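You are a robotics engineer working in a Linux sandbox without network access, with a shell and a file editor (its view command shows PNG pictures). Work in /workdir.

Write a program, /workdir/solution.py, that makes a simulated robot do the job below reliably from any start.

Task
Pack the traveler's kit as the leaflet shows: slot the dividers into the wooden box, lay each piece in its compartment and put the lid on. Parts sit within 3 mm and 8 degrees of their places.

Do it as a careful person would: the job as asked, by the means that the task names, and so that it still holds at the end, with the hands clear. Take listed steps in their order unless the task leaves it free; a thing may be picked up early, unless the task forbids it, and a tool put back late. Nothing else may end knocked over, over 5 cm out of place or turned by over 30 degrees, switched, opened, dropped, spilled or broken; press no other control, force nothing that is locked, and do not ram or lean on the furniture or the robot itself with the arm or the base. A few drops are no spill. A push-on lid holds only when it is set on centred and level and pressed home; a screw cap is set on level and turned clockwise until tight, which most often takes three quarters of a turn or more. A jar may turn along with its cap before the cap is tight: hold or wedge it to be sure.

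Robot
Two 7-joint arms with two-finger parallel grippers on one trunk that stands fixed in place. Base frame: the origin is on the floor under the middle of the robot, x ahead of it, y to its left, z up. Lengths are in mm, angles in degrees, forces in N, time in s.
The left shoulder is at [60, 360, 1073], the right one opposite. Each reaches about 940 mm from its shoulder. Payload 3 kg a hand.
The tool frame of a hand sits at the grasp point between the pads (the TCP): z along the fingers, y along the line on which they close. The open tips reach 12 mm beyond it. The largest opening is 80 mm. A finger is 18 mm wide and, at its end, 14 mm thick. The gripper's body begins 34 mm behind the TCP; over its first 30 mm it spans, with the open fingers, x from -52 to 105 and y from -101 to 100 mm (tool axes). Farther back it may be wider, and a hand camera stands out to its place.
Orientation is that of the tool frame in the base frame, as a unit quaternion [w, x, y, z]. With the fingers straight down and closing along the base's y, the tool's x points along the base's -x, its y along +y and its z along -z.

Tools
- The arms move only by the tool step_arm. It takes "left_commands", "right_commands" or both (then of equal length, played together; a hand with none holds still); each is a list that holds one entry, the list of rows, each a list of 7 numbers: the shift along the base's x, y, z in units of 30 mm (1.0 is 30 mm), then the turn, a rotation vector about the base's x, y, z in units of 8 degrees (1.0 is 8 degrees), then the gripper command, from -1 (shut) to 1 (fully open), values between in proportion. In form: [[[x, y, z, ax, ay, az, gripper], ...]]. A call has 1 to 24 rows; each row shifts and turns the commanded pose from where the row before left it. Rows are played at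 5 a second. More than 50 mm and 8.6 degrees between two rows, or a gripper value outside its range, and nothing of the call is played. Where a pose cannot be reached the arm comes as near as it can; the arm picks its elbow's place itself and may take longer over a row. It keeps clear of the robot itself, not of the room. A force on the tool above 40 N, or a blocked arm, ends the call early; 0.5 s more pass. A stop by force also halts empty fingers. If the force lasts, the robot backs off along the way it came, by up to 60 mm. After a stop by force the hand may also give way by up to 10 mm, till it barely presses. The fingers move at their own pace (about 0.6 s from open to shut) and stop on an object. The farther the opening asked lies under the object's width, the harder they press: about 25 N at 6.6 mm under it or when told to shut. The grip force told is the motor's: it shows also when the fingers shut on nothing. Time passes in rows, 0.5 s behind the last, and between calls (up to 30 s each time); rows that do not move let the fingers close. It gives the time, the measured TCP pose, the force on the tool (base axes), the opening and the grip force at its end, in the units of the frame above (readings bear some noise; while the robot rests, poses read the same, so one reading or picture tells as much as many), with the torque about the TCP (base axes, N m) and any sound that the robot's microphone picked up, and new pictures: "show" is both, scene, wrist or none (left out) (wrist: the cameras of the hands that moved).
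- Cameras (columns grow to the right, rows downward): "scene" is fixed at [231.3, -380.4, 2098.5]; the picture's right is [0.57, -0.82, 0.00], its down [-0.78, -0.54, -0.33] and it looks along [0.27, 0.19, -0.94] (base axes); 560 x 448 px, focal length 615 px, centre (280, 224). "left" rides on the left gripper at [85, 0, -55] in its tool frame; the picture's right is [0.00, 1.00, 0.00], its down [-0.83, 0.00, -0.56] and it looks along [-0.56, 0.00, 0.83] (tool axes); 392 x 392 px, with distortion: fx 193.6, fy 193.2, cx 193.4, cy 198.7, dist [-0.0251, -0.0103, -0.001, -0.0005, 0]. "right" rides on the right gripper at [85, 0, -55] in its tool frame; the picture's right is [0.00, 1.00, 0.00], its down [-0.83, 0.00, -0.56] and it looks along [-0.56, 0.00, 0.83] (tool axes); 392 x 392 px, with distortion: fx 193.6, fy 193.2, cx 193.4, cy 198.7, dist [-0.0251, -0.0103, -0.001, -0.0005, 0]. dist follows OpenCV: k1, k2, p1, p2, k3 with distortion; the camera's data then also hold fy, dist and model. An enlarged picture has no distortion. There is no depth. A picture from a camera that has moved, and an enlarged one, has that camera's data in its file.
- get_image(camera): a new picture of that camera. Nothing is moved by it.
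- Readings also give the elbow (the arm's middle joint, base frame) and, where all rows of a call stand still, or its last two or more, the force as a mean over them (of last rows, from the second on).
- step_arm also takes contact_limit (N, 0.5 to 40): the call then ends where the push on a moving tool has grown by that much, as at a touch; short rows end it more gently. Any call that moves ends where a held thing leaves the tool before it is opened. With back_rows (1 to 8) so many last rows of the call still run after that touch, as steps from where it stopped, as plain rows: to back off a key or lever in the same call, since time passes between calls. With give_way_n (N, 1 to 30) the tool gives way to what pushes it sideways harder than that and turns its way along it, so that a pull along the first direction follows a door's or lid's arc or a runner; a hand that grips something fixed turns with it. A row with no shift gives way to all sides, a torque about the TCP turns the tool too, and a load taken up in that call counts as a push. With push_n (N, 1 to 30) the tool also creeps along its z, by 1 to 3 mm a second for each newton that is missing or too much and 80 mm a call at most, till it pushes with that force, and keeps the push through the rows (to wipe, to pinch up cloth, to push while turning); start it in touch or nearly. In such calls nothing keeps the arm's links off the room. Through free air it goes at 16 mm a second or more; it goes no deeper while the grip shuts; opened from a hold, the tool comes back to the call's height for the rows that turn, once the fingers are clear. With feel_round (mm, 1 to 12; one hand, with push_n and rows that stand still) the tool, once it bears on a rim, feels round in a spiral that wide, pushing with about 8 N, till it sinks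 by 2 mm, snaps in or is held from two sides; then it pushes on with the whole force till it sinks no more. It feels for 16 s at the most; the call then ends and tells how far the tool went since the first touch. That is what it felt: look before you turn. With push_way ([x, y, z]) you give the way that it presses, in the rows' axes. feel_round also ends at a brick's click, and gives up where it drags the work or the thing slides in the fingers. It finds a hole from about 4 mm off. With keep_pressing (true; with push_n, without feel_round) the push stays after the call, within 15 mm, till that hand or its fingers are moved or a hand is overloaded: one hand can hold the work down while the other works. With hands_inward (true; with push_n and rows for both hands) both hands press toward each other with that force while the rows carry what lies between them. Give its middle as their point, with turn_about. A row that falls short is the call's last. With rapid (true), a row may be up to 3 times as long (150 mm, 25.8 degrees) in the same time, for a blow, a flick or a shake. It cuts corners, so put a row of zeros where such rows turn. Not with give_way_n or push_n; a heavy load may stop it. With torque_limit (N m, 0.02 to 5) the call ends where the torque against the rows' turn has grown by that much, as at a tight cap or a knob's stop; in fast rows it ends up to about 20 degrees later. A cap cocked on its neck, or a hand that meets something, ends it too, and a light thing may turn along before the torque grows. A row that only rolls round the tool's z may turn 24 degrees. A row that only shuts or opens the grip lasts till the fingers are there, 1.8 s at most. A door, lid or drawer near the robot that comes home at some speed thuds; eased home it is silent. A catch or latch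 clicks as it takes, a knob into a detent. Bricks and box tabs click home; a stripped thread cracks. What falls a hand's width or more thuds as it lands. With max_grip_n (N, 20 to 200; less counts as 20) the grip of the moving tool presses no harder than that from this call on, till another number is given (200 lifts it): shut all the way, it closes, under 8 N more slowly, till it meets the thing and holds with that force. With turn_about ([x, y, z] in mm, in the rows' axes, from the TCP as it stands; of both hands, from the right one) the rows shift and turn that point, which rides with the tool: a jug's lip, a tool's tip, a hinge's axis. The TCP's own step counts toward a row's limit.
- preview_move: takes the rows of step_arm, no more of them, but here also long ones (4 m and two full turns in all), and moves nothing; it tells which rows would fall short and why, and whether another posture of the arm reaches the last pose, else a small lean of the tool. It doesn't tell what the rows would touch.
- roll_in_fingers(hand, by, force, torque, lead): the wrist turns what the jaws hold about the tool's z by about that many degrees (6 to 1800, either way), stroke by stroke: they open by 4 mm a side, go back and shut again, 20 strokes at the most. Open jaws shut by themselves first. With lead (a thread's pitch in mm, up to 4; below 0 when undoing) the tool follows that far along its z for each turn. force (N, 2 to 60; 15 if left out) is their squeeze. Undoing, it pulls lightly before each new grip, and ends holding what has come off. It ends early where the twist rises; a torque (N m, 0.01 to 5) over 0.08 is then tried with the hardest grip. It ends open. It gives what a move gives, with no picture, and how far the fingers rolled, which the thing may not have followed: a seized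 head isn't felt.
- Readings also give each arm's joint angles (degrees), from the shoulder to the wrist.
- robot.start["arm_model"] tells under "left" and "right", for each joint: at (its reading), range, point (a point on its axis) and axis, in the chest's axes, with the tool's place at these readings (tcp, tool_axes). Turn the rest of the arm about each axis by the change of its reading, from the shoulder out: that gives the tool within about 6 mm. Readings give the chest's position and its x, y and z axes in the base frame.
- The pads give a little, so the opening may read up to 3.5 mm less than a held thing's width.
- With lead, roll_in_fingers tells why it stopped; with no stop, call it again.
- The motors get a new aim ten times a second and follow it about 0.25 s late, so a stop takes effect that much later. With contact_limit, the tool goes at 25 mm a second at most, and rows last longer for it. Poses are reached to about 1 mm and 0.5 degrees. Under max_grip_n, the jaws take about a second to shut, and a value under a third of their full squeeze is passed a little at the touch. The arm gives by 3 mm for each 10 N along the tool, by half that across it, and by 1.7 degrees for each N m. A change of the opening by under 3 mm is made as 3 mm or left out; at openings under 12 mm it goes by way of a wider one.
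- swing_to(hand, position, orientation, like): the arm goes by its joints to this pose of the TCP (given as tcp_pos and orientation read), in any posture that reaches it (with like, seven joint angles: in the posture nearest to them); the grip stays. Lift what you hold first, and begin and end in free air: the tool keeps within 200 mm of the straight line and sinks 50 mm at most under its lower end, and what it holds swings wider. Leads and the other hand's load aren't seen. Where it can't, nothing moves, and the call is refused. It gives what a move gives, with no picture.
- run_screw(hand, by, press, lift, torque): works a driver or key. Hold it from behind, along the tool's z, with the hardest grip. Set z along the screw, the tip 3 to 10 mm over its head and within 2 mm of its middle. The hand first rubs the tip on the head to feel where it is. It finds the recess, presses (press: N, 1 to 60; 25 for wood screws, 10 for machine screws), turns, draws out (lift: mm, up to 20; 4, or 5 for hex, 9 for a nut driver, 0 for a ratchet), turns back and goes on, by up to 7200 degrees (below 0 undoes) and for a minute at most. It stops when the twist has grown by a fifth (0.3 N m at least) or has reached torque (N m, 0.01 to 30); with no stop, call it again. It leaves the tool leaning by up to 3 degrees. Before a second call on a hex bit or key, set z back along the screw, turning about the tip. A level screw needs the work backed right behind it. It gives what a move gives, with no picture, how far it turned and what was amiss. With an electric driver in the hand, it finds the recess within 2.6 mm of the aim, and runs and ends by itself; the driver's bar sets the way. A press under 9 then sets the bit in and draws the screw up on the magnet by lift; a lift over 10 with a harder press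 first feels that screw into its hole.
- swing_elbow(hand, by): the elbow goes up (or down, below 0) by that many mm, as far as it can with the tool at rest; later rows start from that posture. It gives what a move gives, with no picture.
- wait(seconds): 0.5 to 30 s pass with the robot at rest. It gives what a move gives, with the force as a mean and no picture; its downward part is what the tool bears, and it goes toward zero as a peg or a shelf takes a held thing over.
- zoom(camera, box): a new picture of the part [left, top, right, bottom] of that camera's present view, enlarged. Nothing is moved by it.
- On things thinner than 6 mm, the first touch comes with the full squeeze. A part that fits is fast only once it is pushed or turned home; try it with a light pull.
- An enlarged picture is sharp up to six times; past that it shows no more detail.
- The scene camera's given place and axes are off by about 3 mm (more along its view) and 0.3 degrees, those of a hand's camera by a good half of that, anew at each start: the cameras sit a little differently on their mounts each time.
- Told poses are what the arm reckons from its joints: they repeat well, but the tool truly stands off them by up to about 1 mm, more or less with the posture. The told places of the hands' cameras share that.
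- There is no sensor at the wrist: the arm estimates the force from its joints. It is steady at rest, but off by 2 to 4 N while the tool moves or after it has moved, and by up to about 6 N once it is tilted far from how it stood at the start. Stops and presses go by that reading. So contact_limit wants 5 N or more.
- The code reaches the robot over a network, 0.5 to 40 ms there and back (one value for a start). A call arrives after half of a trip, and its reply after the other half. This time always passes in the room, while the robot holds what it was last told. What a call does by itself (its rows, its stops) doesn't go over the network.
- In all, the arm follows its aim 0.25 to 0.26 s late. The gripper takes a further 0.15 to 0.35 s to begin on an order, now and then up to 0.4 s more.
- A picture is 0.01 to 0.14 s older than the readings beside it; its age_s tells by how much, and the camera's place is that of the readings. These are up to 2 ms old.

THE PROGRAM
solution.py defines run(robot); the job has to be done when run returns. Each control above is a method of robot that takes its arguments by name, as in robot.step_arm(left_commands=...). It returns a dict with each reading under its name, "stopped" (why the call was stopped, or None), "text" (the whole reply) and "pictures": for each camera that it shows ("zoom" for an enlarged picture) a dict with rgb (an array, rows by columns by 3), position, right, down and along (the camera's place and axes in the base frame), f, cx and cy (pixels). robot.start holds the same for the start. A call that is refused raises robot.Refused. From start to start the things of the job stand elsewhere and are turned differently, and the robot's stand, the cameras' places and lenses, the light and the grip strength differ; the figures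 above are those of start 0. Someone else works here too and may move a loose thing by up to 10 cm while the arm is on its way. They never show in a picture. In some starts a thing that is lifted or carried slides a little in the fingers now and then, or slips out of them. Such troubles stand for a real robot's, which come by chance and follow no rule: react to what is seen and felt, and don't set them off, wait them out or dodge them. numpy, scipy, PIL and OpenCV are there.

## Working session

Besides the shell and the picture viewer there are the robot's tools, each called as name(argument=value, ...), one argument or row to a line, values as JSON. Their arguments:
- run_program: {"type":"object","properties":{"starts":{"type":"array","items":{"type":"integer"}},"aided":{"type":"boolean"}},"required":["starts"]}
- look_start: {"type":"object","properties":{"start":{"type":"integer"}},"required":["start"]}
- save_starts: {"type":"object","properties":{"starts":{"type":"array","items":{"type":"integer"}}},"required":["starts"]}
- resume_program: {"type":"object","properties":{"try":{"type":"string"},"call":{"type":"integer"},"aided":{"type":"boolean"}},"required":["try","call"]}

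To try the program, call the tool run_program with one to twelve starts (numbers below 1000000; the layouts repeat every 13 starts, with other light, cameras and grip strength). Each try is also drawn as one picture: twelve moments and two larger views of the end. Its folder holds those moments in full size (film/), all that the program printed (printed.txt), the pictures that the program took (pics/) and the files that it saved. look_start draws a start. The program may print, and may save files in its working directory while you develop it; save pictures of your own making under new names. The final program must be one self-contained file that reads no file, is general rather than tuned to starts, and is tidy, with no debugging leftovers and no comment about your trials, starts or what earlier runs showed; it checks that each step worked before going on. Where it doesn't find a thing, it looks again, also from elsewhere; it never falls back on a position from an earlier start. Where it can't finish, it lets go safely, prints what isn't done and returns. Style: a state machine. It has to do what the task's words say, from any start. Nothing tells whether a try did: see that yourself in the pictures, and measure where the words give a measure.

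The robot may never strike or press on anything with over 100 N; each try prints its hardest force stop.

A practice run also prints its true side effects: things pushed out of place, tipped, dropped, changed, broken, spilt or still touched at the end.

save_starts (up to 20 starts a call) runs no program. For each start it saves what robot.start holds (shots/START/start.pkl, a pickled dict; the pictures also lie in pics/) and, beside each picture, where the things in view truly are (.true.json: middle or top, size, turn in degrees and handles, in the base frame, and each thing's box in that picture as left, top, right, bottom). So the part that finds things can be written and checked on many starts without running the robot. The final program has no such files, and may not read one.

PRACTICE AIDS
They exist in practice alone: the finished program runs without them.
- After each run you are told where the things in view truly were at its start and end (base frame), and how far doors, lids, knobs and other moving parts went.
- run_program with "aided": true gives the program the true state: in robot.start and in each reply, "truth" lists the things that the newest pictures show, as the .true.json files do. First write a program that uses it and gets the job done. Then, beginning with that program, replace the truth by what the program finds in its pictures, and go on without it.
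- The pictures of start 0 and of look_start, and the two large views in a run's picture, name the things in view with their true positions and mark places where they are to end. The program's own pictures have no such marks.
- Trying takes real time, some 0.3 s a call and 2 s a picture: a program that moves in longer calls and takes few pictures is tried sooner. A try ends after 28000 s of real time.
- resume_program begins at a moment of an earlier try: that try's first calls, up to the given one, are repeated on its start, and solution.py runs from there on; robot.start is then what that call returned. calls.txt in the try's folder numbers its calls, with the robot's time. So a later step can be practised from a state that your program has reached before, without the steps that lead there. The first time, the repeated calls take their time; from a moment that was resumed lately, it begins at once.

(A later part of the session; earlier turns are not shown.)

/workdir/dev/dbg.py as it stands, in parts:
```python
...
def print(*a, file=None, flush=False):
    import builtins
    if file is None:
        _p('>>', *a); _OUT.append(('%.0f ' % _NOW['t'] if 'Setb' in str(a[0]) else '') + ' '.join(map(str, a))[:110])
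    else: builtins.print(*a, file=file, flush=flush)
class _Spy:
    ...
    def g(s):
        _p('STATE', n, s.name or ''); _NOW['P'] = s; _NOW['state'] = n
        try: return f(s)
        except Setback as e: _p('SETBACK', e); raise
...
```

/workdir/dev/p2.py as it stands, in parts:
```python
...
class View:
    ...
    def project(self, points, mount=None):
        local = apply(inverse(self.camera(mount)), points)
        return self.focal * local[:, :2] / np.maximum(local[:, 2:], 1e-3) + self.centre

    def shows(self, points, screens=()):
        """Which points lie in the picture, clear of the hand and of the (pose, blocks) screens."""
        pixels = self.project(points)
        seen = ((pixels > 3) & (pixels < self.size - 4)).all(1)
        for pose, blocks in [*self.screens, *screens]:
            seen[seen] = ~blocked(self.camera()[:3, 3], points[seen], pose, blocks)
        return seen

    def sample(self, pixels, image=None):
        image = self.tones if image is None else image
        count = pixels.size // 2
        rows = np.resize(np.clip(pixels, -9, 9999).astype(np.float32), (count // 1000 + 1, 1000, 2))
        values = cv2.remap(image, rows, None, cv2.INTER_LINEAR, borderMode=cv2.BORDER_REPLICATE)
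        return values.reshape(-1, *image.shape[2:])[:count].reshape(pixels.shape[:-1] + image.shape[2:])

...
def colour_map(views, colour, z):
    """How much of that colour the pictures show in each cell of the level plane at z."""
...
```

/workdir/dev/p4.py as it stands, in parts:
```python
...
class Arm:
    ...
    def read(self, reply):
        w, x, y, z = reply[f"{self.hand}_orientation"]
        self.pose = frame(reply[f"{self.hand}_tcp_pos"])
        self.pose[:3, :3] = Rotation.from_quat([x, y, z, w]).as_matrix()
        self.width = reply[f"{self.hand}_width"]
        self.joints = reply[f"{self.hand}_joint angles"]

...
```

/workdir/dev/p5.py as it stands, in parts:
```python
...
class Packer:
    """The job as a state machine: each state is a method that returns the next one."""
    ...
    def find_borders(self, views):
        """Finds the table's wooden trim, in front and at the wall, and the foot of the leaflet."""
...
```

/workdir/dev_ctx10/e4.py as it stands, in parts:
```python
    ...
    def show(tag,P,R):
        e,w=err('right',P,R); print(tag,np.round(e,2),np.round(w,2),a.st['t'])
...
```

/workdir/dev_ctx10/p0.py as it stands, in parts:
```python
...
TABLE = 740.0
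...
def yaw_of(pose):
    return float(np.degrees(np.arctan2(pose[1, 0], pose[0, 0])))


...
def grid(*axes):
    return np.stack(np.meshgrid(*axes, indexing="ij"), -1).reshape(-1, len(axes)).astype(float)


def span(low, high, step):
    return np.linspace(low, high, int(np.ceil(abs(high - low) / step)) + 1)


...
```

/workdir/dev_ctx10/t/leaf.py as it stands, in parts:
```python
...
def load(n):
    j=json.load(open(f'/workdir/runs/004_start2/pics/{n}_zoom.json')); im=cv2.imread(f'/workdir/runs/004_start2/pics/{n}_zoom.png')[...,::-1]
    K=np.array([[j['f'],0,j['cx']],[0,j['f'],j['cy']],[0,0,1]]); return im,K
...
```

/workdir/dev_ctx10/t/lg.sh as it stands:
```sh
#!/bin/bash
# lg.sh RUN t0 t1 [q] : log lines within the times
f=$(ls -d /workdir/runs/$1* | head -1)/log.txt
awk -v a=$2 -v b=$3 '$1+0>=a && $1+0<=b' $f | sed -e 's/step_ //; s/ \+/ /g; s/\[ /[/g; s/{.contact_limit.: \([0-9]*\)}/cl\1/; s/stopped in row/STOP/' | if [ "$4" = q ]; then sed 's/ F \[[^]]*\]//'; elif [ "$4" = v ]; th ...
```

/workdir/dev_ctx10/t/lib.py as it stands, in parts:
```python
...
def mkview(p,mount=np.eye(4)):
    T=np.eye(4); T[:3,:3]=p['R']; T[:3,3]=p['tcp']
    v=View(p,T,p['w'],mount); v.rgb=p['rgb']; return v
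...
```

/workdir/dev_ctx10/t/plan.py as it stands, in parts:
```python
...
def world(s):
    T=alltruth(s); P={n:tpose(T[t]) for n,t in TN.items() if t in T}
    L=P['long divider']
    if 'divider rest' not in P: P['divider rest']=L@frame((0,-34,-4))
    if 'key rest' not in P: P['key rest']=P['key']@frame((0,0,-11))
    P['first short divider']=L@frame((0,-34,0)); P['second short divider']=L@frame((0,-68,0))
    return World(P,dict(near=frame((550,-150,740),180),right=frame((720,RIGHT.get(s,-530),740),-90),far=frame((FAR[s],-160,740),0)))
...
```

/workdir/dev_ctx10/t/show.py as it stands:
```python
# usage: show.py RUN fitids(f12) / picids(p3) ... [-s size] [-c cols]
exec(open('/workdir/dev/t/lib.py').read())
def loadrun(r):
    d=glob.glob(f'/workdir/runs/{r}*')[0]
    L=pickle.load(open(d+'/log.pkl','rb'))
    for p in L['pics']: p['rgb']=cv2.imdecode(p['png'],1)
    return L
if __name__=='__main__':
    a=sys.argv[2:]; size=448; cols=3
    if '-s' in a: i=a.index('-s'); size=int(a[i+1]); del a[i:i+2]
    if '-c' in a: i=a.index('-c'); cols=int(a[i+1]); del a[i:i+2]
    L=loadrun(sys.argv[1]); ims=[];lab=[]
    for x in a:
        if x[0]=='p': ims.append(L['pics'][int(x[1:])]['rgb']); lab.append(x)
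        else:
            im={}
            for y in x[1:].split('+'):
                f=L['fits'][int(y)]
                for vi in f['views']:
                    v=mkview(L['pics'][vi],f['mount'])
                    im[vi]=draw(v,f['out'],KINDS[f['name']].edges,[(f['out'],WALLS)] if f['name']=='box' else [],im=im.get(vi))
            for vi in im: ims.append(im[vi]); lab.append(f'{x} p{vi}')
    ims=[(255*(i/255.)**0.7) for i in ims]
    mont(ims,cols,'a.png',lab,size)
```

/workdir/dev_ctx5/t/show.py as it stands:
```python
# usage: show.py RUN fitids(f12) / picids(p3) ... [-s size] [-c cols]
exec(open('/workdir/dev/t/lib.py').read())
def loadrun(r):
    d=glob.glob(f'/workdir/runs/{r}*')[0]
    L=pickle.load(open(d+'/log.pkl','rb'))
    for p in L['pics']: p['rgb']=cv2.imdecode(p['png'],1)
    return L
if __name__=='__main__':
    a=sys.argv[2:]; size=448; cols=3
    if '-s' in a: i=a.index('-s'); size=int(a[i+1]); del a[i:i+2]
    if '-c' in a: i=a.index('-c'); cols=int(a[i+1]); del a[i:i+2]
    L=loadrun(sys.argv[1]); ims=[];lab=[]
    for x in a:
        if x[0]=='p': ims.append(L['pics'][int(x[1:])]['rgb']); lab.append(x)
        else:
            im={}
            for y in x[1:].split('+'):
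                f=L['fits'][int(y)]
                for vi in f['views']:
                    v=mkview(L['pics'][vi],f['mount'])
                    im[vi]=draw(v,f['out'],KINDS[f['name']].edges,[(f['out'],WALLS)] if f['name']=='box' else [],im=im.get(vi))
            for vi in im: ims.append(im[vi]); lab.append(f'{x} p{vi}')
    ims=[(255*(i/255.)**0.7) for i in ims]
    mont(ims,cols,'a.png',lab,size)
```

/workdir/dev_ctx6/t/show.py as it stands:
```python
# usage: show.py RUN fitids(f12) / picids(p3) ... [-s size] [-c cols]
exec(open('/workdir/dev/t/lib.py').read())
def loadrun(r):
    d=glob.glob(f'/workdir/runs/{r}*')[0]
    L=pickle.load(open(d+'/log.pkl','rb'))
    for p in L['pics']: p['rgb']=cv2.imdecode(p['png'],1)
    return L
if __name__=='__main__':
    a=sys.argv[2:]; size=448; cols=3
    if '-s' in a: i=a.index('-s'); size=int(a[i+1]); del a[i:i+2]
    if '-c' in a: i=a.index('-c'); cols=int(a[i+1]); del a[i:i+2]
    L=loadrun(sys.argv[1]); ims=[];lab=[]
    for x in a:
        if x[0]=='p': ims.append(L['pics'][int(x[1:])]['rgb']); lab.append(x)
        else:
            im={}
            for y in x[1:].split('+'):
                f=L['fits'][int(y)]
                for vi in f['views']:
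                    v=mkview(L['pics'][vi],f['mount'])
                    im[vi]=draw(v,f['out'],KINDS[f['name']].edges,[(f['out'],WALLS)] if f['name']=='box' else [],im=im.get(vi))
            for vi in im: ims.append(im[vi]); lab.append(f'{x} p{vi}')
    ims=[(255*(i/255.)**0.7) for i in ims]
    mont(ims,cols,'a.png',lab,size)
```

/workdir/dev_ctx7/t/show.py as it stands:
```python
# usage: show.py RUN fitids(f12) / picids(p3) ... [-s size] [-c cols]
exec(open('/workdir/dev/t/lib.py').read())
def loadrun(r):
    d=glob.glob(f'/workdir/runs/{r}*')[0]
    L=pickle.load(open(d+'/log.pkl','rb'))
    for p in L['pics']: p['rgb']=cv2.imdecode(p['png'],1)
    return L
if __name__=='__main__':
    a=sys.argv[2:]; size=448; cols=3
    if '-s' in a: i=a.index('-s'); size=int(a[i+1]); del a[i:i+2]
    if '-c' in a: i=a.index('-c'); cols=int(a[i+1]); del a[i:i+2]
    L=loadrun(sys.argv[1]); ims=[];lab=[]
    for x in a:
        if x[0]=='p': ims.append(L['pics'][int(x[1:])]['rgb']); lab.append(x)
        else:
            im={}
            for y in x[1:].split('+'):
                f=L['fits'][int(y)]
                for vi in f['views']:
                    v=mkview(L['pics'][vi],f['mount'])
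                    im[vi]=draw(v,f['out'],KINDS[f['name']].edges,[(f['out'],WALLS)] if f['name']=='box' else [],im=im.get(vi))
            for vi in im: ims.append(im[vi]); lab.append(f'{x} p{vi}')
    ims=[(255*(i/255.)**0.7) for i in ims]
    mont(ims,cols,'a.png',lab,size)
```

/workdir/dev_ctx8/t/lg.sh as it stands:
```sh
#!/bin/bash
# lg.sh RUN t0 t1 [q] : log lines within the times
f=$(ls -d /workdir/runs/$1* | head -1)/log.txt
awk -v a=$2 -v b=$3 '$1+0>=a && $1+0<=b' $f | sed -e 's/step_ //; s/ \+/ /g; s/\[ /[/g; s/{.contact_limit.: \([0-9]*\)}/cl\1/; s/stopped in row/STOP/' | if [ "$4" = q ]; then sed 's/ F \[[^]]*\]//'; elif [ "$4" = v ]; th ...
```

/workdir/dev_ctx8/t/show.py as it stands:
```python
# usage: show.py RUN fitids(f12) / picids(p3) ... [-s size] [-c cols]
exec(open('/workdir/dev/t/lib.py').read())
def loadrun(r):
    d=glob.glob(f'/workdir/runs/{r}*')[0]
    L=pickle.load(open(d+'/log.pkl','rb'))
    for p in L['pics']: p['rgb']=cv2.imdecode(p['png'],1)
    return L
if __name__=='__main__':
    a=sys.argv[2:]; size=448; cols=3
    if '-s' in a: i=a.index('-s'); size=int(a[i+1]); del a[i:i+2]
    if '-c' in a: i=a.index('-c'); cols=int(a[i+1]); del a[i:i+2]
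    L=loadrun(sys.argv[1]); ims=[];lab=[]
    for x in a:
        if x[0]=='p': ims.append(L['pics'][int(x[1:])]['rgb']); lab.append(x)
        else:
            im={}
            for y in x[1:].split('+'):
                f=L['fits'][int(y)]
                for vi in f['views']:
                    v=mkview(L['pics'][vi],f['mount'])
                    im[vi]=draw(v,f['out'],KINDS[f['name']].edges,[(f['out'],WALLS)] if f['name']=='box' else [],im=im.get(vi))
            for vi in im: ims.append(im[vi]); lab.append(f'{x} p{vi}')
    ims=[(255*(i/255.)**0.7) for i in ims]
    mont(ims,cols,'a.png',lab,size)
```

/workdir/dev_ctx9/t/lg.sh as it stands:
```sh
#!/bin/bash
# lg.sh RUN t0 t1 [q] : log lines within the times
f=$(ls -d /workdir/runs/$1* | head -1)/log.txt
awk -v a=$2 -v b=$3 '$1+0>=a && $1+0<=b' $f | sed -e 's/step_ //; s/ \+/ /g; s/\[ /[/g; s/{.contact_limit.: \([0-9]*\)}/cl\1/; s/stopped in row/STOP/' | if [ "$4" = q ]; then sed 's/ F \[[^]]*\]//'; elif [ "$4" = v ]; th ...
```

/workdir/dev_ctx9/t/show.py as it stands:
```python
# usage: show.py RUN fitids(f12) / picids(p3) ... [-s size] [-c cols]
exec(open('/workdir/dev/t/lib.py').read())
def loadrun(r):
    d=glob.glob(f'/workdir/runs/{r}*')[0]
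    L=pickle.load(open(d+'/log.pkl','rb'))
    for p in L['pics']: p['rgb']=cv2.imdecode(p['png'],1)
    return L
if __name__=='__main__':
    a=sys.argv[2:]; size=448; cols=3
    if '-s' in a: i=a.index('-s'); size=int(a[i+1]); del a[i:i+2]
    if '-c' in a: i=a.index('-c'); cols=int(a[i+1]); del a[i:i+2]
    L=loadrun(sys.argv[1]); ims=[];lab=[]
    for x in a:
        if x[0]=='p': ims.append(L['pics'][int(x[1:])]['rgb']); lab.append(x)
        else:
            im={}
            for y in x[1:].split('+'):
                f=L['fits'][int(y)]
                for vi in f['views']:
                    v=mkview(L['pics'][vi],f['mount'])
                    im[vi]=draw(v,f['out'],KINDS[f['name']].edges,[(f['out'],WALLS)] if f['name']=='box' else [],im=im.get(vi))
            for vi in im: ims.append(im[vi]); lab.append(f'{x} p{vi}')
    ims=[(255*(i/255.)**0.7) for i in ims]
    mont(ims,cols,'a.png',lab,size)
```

run_program(
  starts=[131,132,133,136,137],
  aided=true,
)

```text
start 131: the program ran to its end; ended at 723 s after 444 calls; force stops 0; side effects: none; picture: runs/046_start131/film.png
truly, at the start (base frame, mm): keepsake box middle [795.0, -131.0, 760.0], turned -92.0 degrees; long divider middle [671.0, 136.0, 755.0], turned -79.0 degrees; short divider middle [605.0, 123.0, 755.0], turned -79.0 degrees; short divider middle [638.0, 130.0, 755.0], turned -79.0 degrees; bee seal tin middle [896.0, -335.0, 748.0], turned 111.0 degrees; tree seal tin middle [833.0, -459.0, 748.0], turned 161.0 degrees; teal washi tape middle [913.0, -122.0, 747.0], turned 162.0 degrees; postage stamp box middle [613.0, -37.0, 748.0], turned -133.0 degrees; pink ticket bundle middle [627.0, -424.0, 748.0], turned 36.0 degrees; manila tag bundle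 middle [781.0, -364.0, 747.0], turned -44.0 degrees; red washi tape middle [600.0, -257.0, 747.0], turned -128.0 degrees; little brass key middle [671.0, -240.0, 753.0], turned -73.0 degrees; keepsake box lid middle [824.0, 148.0, 756.0], turned -105.0 degrees; key rest middle [670.0, -239.0, 745.0], turned -73.0 degrees; divider rest middle [638.0, 130.0, 746.0], turned -79.0 degrees; teal box inner wall middle [735.0, 327.0, 741.0], turned to -0.0 degrees (shut 90.0, open 0.0)
truly, at the end (base frame, mm): keepsake box middle [735.0, -138.0, 760.0], turned -59.0 degrees; long divider middle [730.0, 118.0, 741.0], turned -86.0 degrees; short divider middle [604.0, 123.0, 755.0], turned -79.0 degrees; short divider middle [638.0, 130.0, 755.0], turned -79.0 degrees; bee seal tin middle [896.0, -335.0, 748.0], turned 111.0 degrees; tree seal tin middle [833.0, -459.0, 748.0], turned 161.0 degrees; teal washi tape middle [913.0, -122.0, 747.0], turned 162.0 degrees; postage stamp box middle [613.0, -37.0, 748.0], turned -133.0 degrees; pink ticket bundle middle [627.0, -424.0, 748.0], turned 36.0 degrees; manila tag bundle middle [781.0, -364.0, 747.0], turned -44.0 degrees; red washi tape middle [600.0, -257.0, 747.0], turned -128.0 degrees; little brass key middle [671.0, -240.0, 753.0], turned -73.0 degrees; keepsake box lid middle [838.0, 155.0, 756.0], turned -101.0 degrees; key rest middle [670.0, -239.0, 745.0], turned -73.0 degrees; teal box left front ear middle [607.0, 387.0, 741.0], turned to -0.0 degrees (shut 90.0, open 0.0); teal box left side middle [606.0, 489.0, 741.0], turned to 0.0 degrees (shut 90.0, open 0.0)
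truly, parts that move: teal box inner wall turns from 90 (shut) to 0 (open) degrees: -0 at the start, -0 to -0 on the way, -0 at the end; teal box left front ear turns from 90 (shut) to 0 (open) degrees: -0 at the start, -0 to -0 on the way, -0 at the end; teal box left side turns from 90 (shut) to 0 (open) degrees: 0 at the start, 0 to 0 on the way, 0 at the end; teal box wall top turns from 90 (shut) to 0 (open) degrees: -0 at the start, -0 to -0 on the way, -0 at the end; teal box left back ear turns from 90 (shut) to 0 (open) degrees: 0 at the start, 0 to 0 on the way, 0 at the end
[5, 4, 5]
111 Setback: the held thing slipped out of the fingers.
168 Setback: the long divider is not where it was.
240 Setback: the fingers found no long divider.
316 Setback: the long divider is not where it was.
394 Setback: the fingers found no long divider.
451 Setback: the long divider is not where it was.
522 Setback: the fingers found no long divider.
634 Setback: the fingers found no long divider.
716 Setback: the fingers found no long divider.
Not done: long divider, first short divider, second short divider, bee tin, tree tin, teal tape, stamp box, pi
pics 76 cpu 198

start 132: the program ran to its end; ended at 885 s after 564 calls; force stops 0; side effects: kb cross0 on the floor; picture: runs/046_start132/film.png
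truly, at the start (base frame, mm): keepsake box middle [824.0, -139.0, 760.0], turned -89.0 degrees; long divider middle [657.0, 49.0, 755.0], turned -89.0 degrees; short divider middle [589.0, 48.0, 755.0], turned -89.0 degrees; short divider middle [623.0, 49.0, 755.0], turned -89.0 degrees; bee seal tin middle [709.0, -136.0, 748.0], turned -69.0 degrees; tree seal tin middle [594.0, -492.0, 748.0], turned -32.0 degrees; teal washi tape middle [810.0, -453.0, 747.0], turned 35.0 degrees; postage stamp box middle [596.0, -247.0, 748.0], turned 171.0 degrees; pink ticket bundle middle [643.0, -368.0, 748.0], turned -115.0 degrees; manila tag bundle middle [781.0, -342.0, 747.0], turned -58.0 degrees; red washi tape middle [852.0, -318.0, 747.0], turned -6.0 degrees; little brass key middle [587.0, -153.0, 753.0], turned -98.0 degrees; keepsake box lid middle [786.0, 132.0, 756.0], turned -102.0 degrees; key rest middle [586.0, -152.0, 745.0], turned -98.0 degrees; divider rest middle [623.0, 49.0, 746.0], turned -89.0 degrees
truly, at the end (base frame, mm): keepsake box middle [743.0, -149.0, 760.0], turned -109.0 degrees; long divider middle [743.0, -149.0, 756.0], turned -109.0 degrees; short divider middle [491.0, 102.0, 1.0], turned -47.0 degrees; short divider middle [758.0, -106.0, 756.0], turned 161.0 degrees; bee seal tin middle [718.0, -401.0, 748.0], turned -91.0 degrees; tree seal tin middle [594.0, -492.0, 748.0], turned -32.0 degrees; teal washi tape middle [810.0, -453.0, 747.0], turned 35.0 degrees; postage stamp box middle [596.0, -247.0, 748.0], turned 171.0 degrees; pink ticket bundle middle [643.0, -368.0, 748.0], turned -115.0 degrees; manila tag bundle middle [781.0, -342.0, 747.0], turned -58.0 degrees; red washi tape middle [852.0, -318.0,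 747.0], turned -6.0 degrees; little brass key middle [587.0, -153.0, 753.0], turned -98.0 degrees; keepsake box lid middle [786.0, 132.0, 756.0], turned -102.0 degrees; key rest middle [586.0, -152.0, 745.0], turned -98.0 degrees; teal box left front ear middle [607.0, 387.0, 741.0], turned to -0.0 degrees (shut 90.0, open 0.0); teal box left side middle [606.0, 489.0, 741.0], turned to 0.0 degrees (shut 90.0, open 0.0)
truly, parts that move: teal box left front ear turns from 90 (shut) to 0 (open) degrees: -0 at the start, -0 to -0 on the way, -0 at the end; teal box left side turns from 90 (shut) to 0 (open) degrees: 0 at the start, 0 to 0 on the way, 0 at the end; teal box left back ear turns from 90 (shut) to 0 (open) degrees: 0 at the start, 0 to 0 on the way, 0 at the end; teal box inner wall turns from 90 (shut) to 0 (open) degrees: -0 at the start, -0 to -0 on the way, -0 at the end
[7, 7, 4]
128 Setback: the held thing slipped out of the fingers.
179 Setback: the long divider is not where it was.
319 Setback: the held thing slipped out of the fingers.
486 Setback: the held thing slipped out of the fingers.
555 Setback: the second short divider was not found.
634 Setback: the second short divider was not found.
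711 Setback: the second short divider was not found.
788 Setback: the second short divider was not found.
866 Setback: the second short divider was not found.
Not done: second short divider, bee tin, tree tin, teal tape, stamp box, pink tickets, manila tags, red tape, 
pics 110 cpu 229

start 133: the program ran to its end; ended at 637 s after 424 calls; force stops 0; side effects: none; picture: runs/046_start133/film.png
truly, at the start (base frame, mm): keepsake box middle [775.0, -130.0, 760.0], turned -90.0 degrees; long divider middle [667.0, 100.0, 755.0], turned -83.0 degrees; short divider middle [600.0, 92.0, 755.0], turned -83.0 degrees; short divider middle [634.0, 96.0, 755.0], turned -83.0 degrees; bee seal tin middle [902.0, -206.0, 748.0], turned -170.0 degrees; tree seal tin middle [643.0, -263.0, 748.0], turned -152.0 degrees; teal washi tape middle [916.0, -462.0, 747.0], turned -75.0 degrees; postage stamp box middle [790.0, -375.0, 748.0], turned -126.0 degrees; pink ticket bundle middle [647.0, -409.0, 748.0], turned -55.0 degrees; manila tag bundle middle [857.0, -303.0, 747.0], turned 94.0 degrees; red washi tape middle [778.0, -442.0, 747.0], turned 156.0 degrees; little brass key middle [605.0, -123.0, 753.0], turned -56.0 degrees; keepsake box lid middle [799.0, 139.0, 756.0], turned -89.0 degrees; divider rest middle [634.0, 96.0, 746.0], turned -83.0 degrees; key rest middle [604.0, -123.0, 745.0], turned -56.0 degrees; teal box inner wall middle [735.0, 327.0, 741.0], turned to -0.0 degrees (shut 90.0, open 0.0)
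truly, at the end (base frame, mm): keepsake box middle [739.0, -168.0, 760.0], turned -85.0 degrees; long divider middle [739.0, -168.0, 756.0], turned -85.0 degrees; short divider middle [742.0, -192.0, 756.0], turned -175.0 degrees; short divider middle [735.0, -123.0, 756.0], turned -175.0 degrees; bee seal tin middle [902.0, -206.0, 748.0], turned -170.0 degrees; tree seal tin middle [643.0, -263.0, 748.0], turned -152.0 degrees; teal washi tape middle [916.0, -462.0, 747.0], turned -75.0 degrees; postage stamp box middle [790.0, -375.0, 748.0], turned -126.0 degrees; pink ticket bundle middle [647.0, -409.0, 748.0], turned -55.0 degrees; manila tag bundle middle [857.0, -303.0, 747.0], turned 94.0 degrees; red washi tape middle [778.0, -442.0, 747.0], turned 156.0 degrees; little brass key middle [605.0, -123.0, 753.0], turned -56.0 degrees; keepsake box lid middle [799.0, 139.0, 756.0], turned -89.0 degrees; teal box left front ear middle [607.0, 387.0, 741.0], turned to -0.0 degrees (shut 90.0, open 0.0); teal box left side middle [606.0, 489.0, 741.0], turned to 0.0 degrees (shut 90.0, open 0.0); key rest middle [604.0, -123.0, 745.0], turned -56.0 degrees
truly, parts that move: teal box inner wall turns from 90 (shut) to 0 (open) degrees: -0 at the start, -0 to -0 on the way, -0 at the end; teal box left front ear turns from 90 (shut) to 0 (open) degrees: -0 at the start, -0 to -0 on the way, -0 at the end; teal box left side turns from 90 (shut) to 0 (open) degrees: 0 at the start, 0 to 0 on the way, 0 at the end; teal box left back ear turns from 90 (shut) to 0 (open) degrees: 0 at the start, 0 to 0 on the way, 0 at the end
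[11, 4, 6]
101 Setback: the held thing slipped out of the fingers.
236 Setback: the held thing slipped out of the fingers.
357 Setback: the held thing slipped out of the fingers.
540 Setback: the held thing slipped out of the fingers.
dividers done
pics 76 cpu 139

start 136: the program ran to its end; ended at 592 s after 384 calls; force stops 0; side effects: none; picture: runs/046_start136/film.png
truly, at the start (base frame, mm): keepsake box middle [779.0, -116.0, 760.0], turned -89.0 degrees; long divider middle [649.0, 148.0, 755.0], turned -95.0 degrees; short divider middle [581.0, 153.0, 755.0], turned -95.0 degrees; short divider middle [615.0, 150.0, 755.0], turned -95.0 degrees; bee seal tin middle [877.0, -448.0, 748.0], turned -18.0 degrees; tree seal tin middle [652.0, -458.0, 748.0], turned 31.0 degrees; teal washi tape middle [839.0, -312.0, 747.0], turned 142.0 degrees; postage stamp box middle [589.0, -70.0, 748.0], turned 90.0 degrees; pink ticket bundle middle [564.0, -194.0, 748.0], turned -109.0 degrees; manila tag bundle middle [763.0, -392.0, 747.0], turned 30.0 degrees; red washi tape middle [911.0, -113.0, 747.0], turned 125.0 degrees; little brass key middle [643.0, -159.0, 753.0], turned -80.0 degrees; keepsake box lid middle [805.0, 152.0, 756.0], turned -77.0 degrees; divider rest middle [615.0, 150.0, 746.0], turned -95.0 degrees; teal box inner wall middle [735.0, 327.0, 741.0], turned to -0.0 degrees (shut 90.0, open 0.0); teal box left front ear middle [607.0, 387.0, 741.0], turned to -0.0 degrees (shut 90.0, open 0.0)
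truly, at the end (base frame, mm): keepsake box middle [758.0, -158.0, 760.0], turned -99.0 degrees; long divider middle [758.0, -158.0, 756.0], turned -99.0 degrees; short divider middle [766.0, -114.0, 756.0], turned 171.0 degrees; short divider middle [754.0, -181.0, 756.0], turned 171.0 degrees; bee seal tin middle [877.0, -448.0, 748.0], turned -18.0 degrees; tree seal tin middle [652.0, -458.0, 748.0], turned 31.0 degrees; teal washi tape middle [839.0, -312.0, 747.0], turned 142.0 degrees; postage stamp box middle [589.0, -70.0, 748.0], turned 90.0 degrees; pink ticket bundle middle [564.0, -194.0, 748.0], turned -109.0 degrees; manila tag bundle middle [763.0, -392.0, 747.0], turned 30.0 degrees; red washi tape middle [911.0, -113.0, 747.0], turned 125.0 degrees; little brass key middle [643.0, -159.0, 753.0], turned -80.0 degrees; keepsake box lid middle [805.0, 152.0, 756.0], turned -77.0 degrees; teal box left front ear middle [607.0, 387.0, 741.0], turned to -0.0 degrees (shut 90.0, open 0.0); teal box left side middle [606.0, 489.0, 741.0], turned to 0.0 degrees (shut 90.0, open 0.0); key rest middle [641.0, -158.0, 745.0], turned -80.0 degrees
truly, parts that move: teal box inner wall turns from 90 (shut) to 0 (open) degrees: -0 at the start, -0 to -0 on the way, -0 at the end; teal box left front ear turns from 90 (shut) to 0 (open) degrees: -0 at the start, -0 to -0 on the way, -0 at the end; teal box left side turns from 90 (shut) to 0 (open) degrees: 0 at the start, 0 to 0 on the way, 0 at the end; teal box wall top turns from 90 (shut) to 0 (open) degrees: -0 at the start, -0 to -0 on the way, -0 at the end
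[4, 11, 3]
104 Setback: the held thing slipped out of the fingers.
283 Setback: the held thing slipped out of the fingers.
434 Setback: the held thing slipped out of the fingers.
dividers done
pics 61 cpu 84

start 137: the program ran to its end; ended at 688 s after 431 calls; force stops 0; side effects: none; picture: runs/046_start137/film.png
truly, at the start (base frame, mm): keepsake box middle [782.0, -127.0, 760.0], turned -89.0 degrees; long divider middle [643.0, 134.0, 755.0], turned -95.0 degrees; short divider middle [575.0, 140.0, 755.0], turned -95.0 degrees; short divider middle [609.0, 137.0, 755.0], turned -95.0 degrees; bee seal tin middle [587.0, -448.0, 748.0], turned 6.0 degrees; tree seal tin middle [695.0, -289.0, 748.0], turned 170.0 degrees; teal washi tape middle [873.0, -305.0, 747.0], turned 47.0 degrees; postage stamp box middle [664.0, -152.0, 748.0], turned 18.0 degrees; pink ticket bundle middle [615.0, -364.0, 748.0], turned 23.0 degrees; manila tag bundle middle [720.0, -385.0, 747.0], turned -167.0 degrees; red washi tape middle [933.0, -458.0, 747.0], turned -34.0 degrees; little brass key middle [598.0, -66.0, 753.0], turned -65.0 degrees; keepsake box lid middle [792.0, 138.0, 756.0], turned -83.0 degrees; divider rest middle [609.0, 137.0, 746.0], turned -95.0 degrees; key rest middle [597.0, -65.0, 745.0], turned -65.0 degrees; teal box inner wall middle [735.0, 327.0, 741.0], turned to -0.0 degrees (shut 90.0, open 0.0)
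truly, at the end (base frame, mm): keepsake box middle [782.0, -127.0, 760.0], turned -89.0 degrees; long divider middle [643.0, 134.0, 755.0], turned -95.0 degrees; short divider middle [575.0, 140.0, 755.0], turned -95.0 degrees; short divider middle [609.0, 137.0, 755.0], turned -95.0 degrees; bee seal tin middle [587.0, -448.0, 748.0], turned 6.0 degrees; tree seal tin middle [695.0, -289.0, 748.0], turned 170.0 degrees; teal washi tape middle [873.0, -305.0, 747.0], turned 47.0 degrees; postage stamp box middle [664.0, -152.0, 748.0], turned 18.0 degrees; pink ticket bundle middle [615.0, -364.0, 748.0], turned 23.0 degrees; manila tag bundle middle [720.0, -385.0, 747.0], turned -167.0 degrees; red washi tape middle [933.0, -458.0, 747.0], turned -34.0 degrees; little brass key middle [598.0, -66.0, 753.0], turned -65.0 degrees; keepsake box lid middle [792.0, 138.0, 756.0], turned -83.0 degrees; teal box left front ear middle [607.0, 387.0, 741.0], turned to -0.0 degrees (shut 90.0, open 0.0); teal box left side middle [606.0, 489.0, 741.0], turned to 0.0 degrees (shut 90.0, open 0.0); key rest middle [597.0, -65.0, 745.0], turned -65.0 degrees
truly, parts that move: teal box inner wall turns from 90 (shut) to 0 (open) degrees: -0 at the start, -0 to -0 on the way, -0 at the end; teal box left front ear turns from 90 (shut) to 0 (open) degrees: -0 at the start, -0 to -0 on the way, -0 at the end; teal box left side turns from 90 (shut) to 0 (open) degrees: 0 at the start, 0 to 0 on the way, 0 at the end; teal box front wall turns from 90 (shut) to 0 (open) degrees: -0 at the start, -0 to -0 on the way, -0 at the end
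[8, 7, 4]
70 Setback: the long divider was not found.
132 Setback: the long divider was not found.
193 Setback: the long divider was not found.
258 Setback: the long divider was not found.
321 Setback: the long divider was not found.
385 Setback: the long divider was not found.
461 Setback: the first short divider was not found.
575 Setback: the long divider was not found.
671 Setback: the long divider was not found.
Not done: long divider, first short divider, second short divider, bee tin, tree tin, teal tape, stamp box, pi
pics 94 cpu 249
```

```bash
cd /workdir; W=140 dev/t/lg.sh 046_start137 0 71 v | grep -v "tin\|tape\|stamp\|pink\|manila" | head -30; python3 dev/t/show.py 046_start137 p0 p1 p6 -s 560 -c 3
```

```text
 0.0 >> [8, 7, 4]
 0.0 STATE begin 
 4.8 STATE survey 
 21.6 fit0 box v[0, 1, 2] q0.96 [784.2 -126.7 738.6] 91.4/0.0 moved [-0.7 -6.2 -1.4] 1.4 err [2.2 0.3 -1.4] -179.6 tilt 0
 43.6 fit1 box v[3] q0.89 [783.4 -128.5 739.8] 91.4/0.0 moved [-1.8 0.9 -0.2] 0.1 err [1.4 -1.5 -0.2] -179.6 tilt 0
 43.6 fit2 box v[4] q0.88 [783.1 -125.6 739.2] 91.4/0.0 moved [1.2 1.1 -0.8] 0.0 err [1.1 1.4 -0.8] -179.6 tilt 0
 43.6 fit3 box v[5] q0.89 [780.1 -125.7 739.9] 91.4/0.0 moved [1.1 4.1 -0.1] 0.1 err [-1.9 1.3 -0.1] -179.6 tilt 0
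 43.6 cal [1.98 0.36 -0.43] [0.03 0.04 -0. ] 0.88 err [-0.3 -0.1 0. ] -179.6 tilt 0
 43.6 sign box -0.051
 43.6 fit4 lid v[0, 1, 2] q0.99 [791.6 137.7 740. ] 97.0/0.0 moved [1.5 -1.8 0. ] 1.0 err [-0.4 -0.3 -10.5] 180.0 tilt 0
 43.6 fit5 divider rest v[0, 1, 2] q0.19 [856.1 -72.6 740. ] 128.6/0.0 moved [5.8 5.5 0. ] 2.6 
 43.6 fit6 divider rest v[0, 1, 2] q0.38 [586.5 -493.7 740. ] 90.3/0.0 moved [-4. -2.1 0. ] -5.7 
 43.6 fit13 key rest v[0, 1, 2] q0.45 [863.7 -48.6 740. ] 91.7/0.0 moved [-2.6 0.3 0. ] 1.7 
 43.6 dividers {}
 69.8 fit15 box v[0, 1, 2, 6, 7, 8, 9] q0.95 [781.7 -127.4 739.8] 91.4/0.0 moved [0.6 -3.7 -0.2] 1.4 err [-0.3 -0.4 -0.2] -179.6 tilt 0
 69.8 fit16 lid v[0, 1, 2, 6, 7, 8, 9] q0.98 [791.7 137.7 740. ] 97.0/0.0 moved [0. -0. 0.] -0.0 err [-0.3 -0.3 -10.5] 180.0 tilt 0
 69.8 fit17 divider rest v[0, 1, 2, 6, 7, 8, 9] q0.36 [586.5 -492.7 740. ] 90.2/0.0 moved [1.1 0. 0. ] -0.2 
 69.8 fit24 key rest v[0, 1, 2, 6, 7, 8, 9] q0.50 [863.7 -45.1 740. ] 90.4/0.0 moved [3.5 -0.2 0. ] -1.3 
 69.8 fit26 divider rest v[0, 1, 2, 6, 7, 8, 9] q0.15 [558.2 -396.2 740. ] 151.2/0.0 moved [-4.9 -4.1 0. ] -4.8 
 69.8 fit27 divider rest v[0, 1, 2, 6, 7, 8, 9] q0.34 [586.5 -492.6 740. ] 90.2/0.0 moved [-4.6 1.5 0. ] 0.2 
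 69.8 fit29 key rest v[0, 1, 2, 6, 7, 8, 9] q0.83 [596.8 -65.8 740. ] 114.5/0.0 moved [-0.1 -0.9 0. ] 2.0 
 69.8 dividers {'secon': [585.0, -533.0, -179.0]}
 69.8 SETBACK the long divider was not found
 69.8 >> Setback: the long divider was not found.
 69.8 STATE recover 
```

View /workdir/view/a.png

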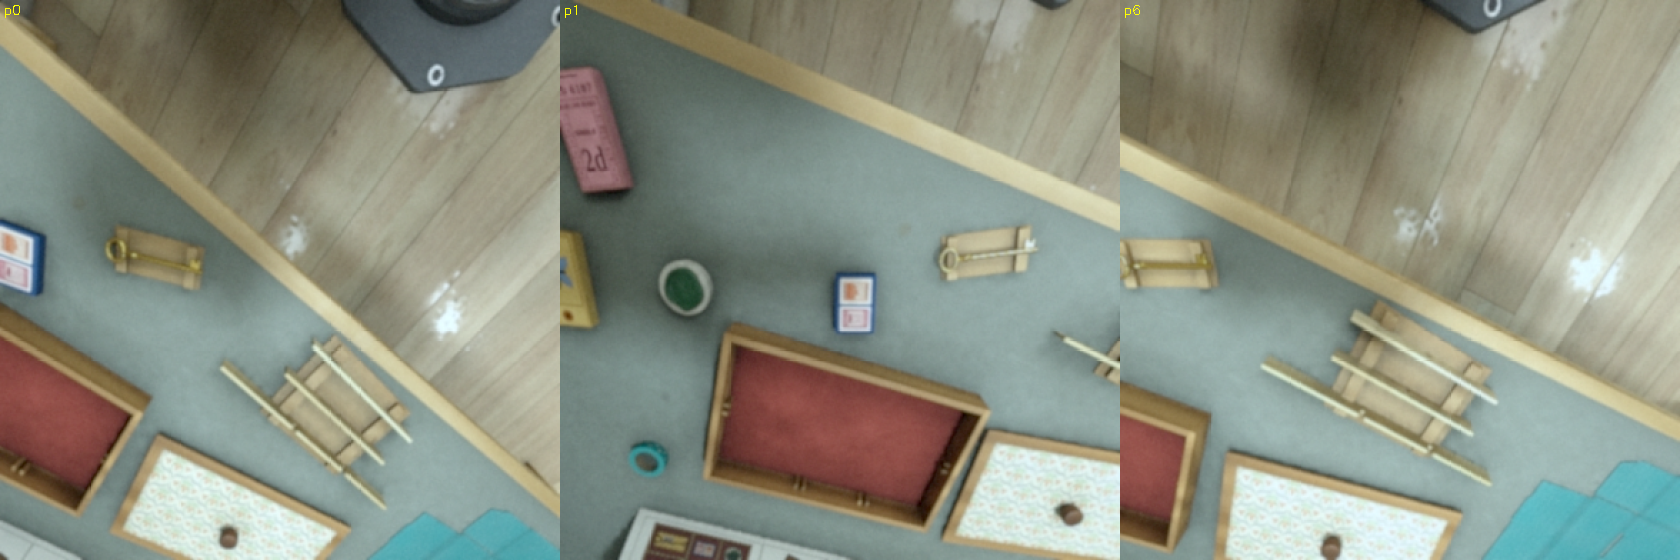

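```bash
cd /workdir; cat > /tmp/d.py <<'EOF'
exec(open('/workdir/dev/t/show.py').read().split("\nif __name__")[0])
L=loadrun('046_start137'); m=L['fits'][4]['mount']
vs=[mkview(L['pics'][i],m) for i in (0,1,2)]
print([v.grey.round(2) for v in vs])
P=Packer.__new__(Packer); P.right=type('a',(),{})(); P.find_borders(vs)
print({k:(p[:2,3].round(),round(yaw_of(p))) for k,p in P.world.borders.items()})
w=colour_map(vs,'wood',TABLE+8)
for pt in [(609,137,744),(597,-65,743),(560,-150,740),(700,-450,740),(500,-100,740)]:
    for v in vs:
        if v.shows(np.array([pt],float))[0]:
            t=v.sample(v.project(np.array([pt],float)+grid([-5,0,5],[-12,12],[0]))).mean(0); c=t[1:]-v.grey[1:]
            print(pt,t.round(2),'sat %.2f hue %.0f'%(np.linalg.norm(c),np.degrees(np.arctan2(c[1],c[0]))))
im=np.dstack([w,w*(P.world.inset>0),w])*255
cv2.imwrite('/workdir/view/a.png',cv2.resize(im[::-1,::-1],None,fx=2,fy=2))
EOF
python3 /tmp/d.py
```

```text
[array([ 4.89, -0.  , -0.16], dtype=float32), array([ 4.7 , -0.07, -0.12], dtype=float32), array([ 4.69, -0.1 , -0.06], dtype=float32)]
{'near': (array([ 550., -150.]), 180), 'right': (array([ 720., -530.]), -90), 'far': (array([ 950., -160.]), 0)}
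(609, 137, 744) [ 4.86  0.05 -0.29] sat 0.14 hue -69
(597, -65, 743) [ 4.49  0.12 -0.48] sat 0.34 hue -69
(597, -65, 743) [ 5.04  0.03 -0.25] sat 0.16 hue -50
(560, -150, 740) [ 4.59 -0.17 -0.07] sat 0.19 hue 151
(560, -150, 740) [ 4.87 -0.17 -0.04] sat 0.13 hue 139
(700, -450, 740) [ 4.58 -0.19 -0.05] sat 0.09 hue 173
(500, -100, 740) [ 4.29  0.07 -0.3 ] sat 0.15 hue -61
(500, -100, 740) [ 4.86  0.01 -0.18] sat 0.10 hue -34[ WARN:0@1.201] global loadsave.cpp:1063 imwrite_ Unsupported depth image for selected encoder is fallbacked to CV_8U.
```

View /workdir/view/a.png

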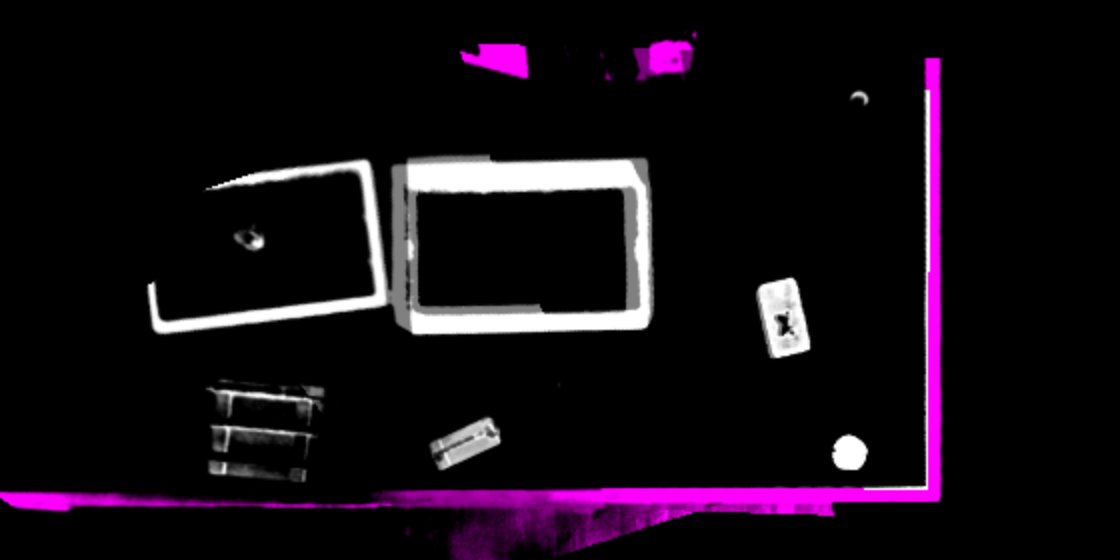

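```bash
cd /workdir; grep -n "\.grey\|\.colour(\|colour_map(\|GREY\|search(" dev/p?.py | cut -c1-150; cat > /tmp/d.py <<'EOF'
exec(open('/workdir/dev/t/show.py').read().split("\nif __name__")[0])
S={}
for d in sorted(glob.glob('/workdir/runs/*/log.pkl')):
    r=d.split('/')[-2]; s=int(r.split('start')[1])
    if int(r[:3])<20: continue
    try: L=pickle.load(open(d,'rb'))
    except Exception: continue
    if len(L['pics'])<6 or abs(L['pics'][0]['tcp'][2]-1085)>3 or abs(L['pics'][2]['tcp'][1]+382)>3 or abs(L['pics'][0]['tcp'][0]-568)>3: continue
    f=[f for f in L['fits'] if f['name']=='lid']
    if f: S[s]=dict(pics=L['pics'][:6],mount=f[0]['mount'])
pickle.dump(S,open('/workdir/dev/t/surveys.pkl','wb')); print(len(S))
rows=[]
for s,D in sorted(S.items()):
    for p in D['pics']: p['rgb']=cv2.imdecode(p['png'],1)
    vs=[mkview(p,D['mount']) for p in D['pics'][:3]]
    pts=grid(span(580,880,8),span(-480,220,8),[TABLE]); T=[]
    for v in vs:
        t=v.sample(v.project(pts[v.shows(pts)])); g=np.median(t,axis=0)
        for rad in (.3,.15,.1,.1): g=np.median(t[np.linalg.norm(t[:,1:]-g[1:],axis=1)<rad],axis=0)
        T.append(g)
    T=np.array(T); G=np.array([v.grey for v in vs])
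    rows.append((s,*T.mean(0),*np.ptp(T,axis=0),np.linalg.norm((G-T)[:,1:],axis=1).max(),*(G-T).mean(0)))
R=np.array(rows); np.set_printoptions(suppress=True,linewidth=150,precision=2)
print('s, table l r b, ptp l r b, maxdiff, meandiff l r b'); print(np.percentile(R,[0,5,50,95,100],axis=0)); print(R[np.argsort(-R[:,7])[:8]])
EOF
python3 /tmp/d.py
```

```text
dev/p2.py:6:GREY = np.array([-0.02, -0.11])
dev/p2.py:62:        plain = self.tones[np.linalg.norm(self.tones[..., 1:] - GREY, axis=-1) < 0.16]
dev/p2.py:63:        self.grey = np.median(plain, axis=0) if len(plain) > 5000 else np.float32([4.8, *GREY])
dev/p2.py:91:        chroma = self.tones[..., 1:] - self.grey[1:]
dev/p2.py:97:        return soft_step(0.2 - saturation, 0.05) * soft_step(self.tones[..., 0] - self.grey[0] - 0.25, 0.1)
dev/p2.py:220:def colour_map(views, colour, z):
dev/p2.py:226:        total[seen] += view.sample(view.project(points[seen]), view.colour(colour))
dev/p2.py:231:def search(views, kind, allowed, base=TABLE):
dev/p2.py:233:    maps = {colour: colour_map(views, colour, base + kind.face) for colour in {p[1] for p in kind.patches}}
dev/p2.py:406:        guess = search(views, kind, near & (ground < base + 7) & (support > base - 9), base)[0]
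dev/p2.py:431:    saturation = np.linalg.norm(tones[..., 1:] - view.grey[1:], axis=-1)
dev/p5.py:128:        wood, white = colour_map(views, "wood", TABLE), colour_map(views, "white", TABLE)
dev/p5.py:138:        box, _ = search(views, KINDS["box"], self.world.inset > 0)
dev/p5.py:177:                guess, match = search(views, KINDS[name], untried > 0)
dev/p5.py:215:        found = same_way(search([view], KINDS[name], nearby > 0, guess[2, 3])[0], guess)
66
s, table l r b, ptp l r b, maxdiff, meandiff l r b
[[   0.      4.79   -0.18   -0.19    0.03    0.      0.      0.     -0.09   -0.     -0.07]
 [   6.25    4.82   -0.09   -0.17    0.06    0.      0.      0.     -0.07    0.     -0.01]
 [  51.5     5.02   -0.03   -0.1     0.12    0.      0.01    0.01   -0.05    0.     -0.  ]
 [ 134.75    5.16    0.05   -0.04    0.24    0.01    0.01    0.03   -0.02    0.01   -0.  ]
 [1002.      5.2     0.09   -0.03    0.33    0.01    0.01    0.22    0.03    0.12    0.  ]]
[[137.     4.79  -0.18  -0.04   0.2    0.01   0.     0.22  -0.02   0.12  -0.07]
 [ 63.     5.14  -0.12  -0.03   0.11   0.     0.     0.12   0.01   0.04  -0.02]
 [132.     5.06  -0.11  -0.06   0.04   0.     0.01   0.07   0.03   0.02  -0.01]
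 [ 48.     4.92  -0.09  -0.05   0.22   0.     0.     0.04  -0.04   0.01  -0.01]
 [136.     5.16  -0.07  -0.04   0.26   0.01   0.     0.03  -0.05   0.01  -0.01]
 [ 22.     5.2   -0.07  -0.06   0.14   0.     0.     0.03  -0.03   0.01  -0.01]
 [  6.     5.01  -0.06  -0.06   0.16   0.01   0.01   0.02  -0.02   0.01  -0.01]
 [ 56.     5.16  -0.07  -0.04   0.2    0.01   0.     0.02  -0.07   0.01  -0.01]]
```

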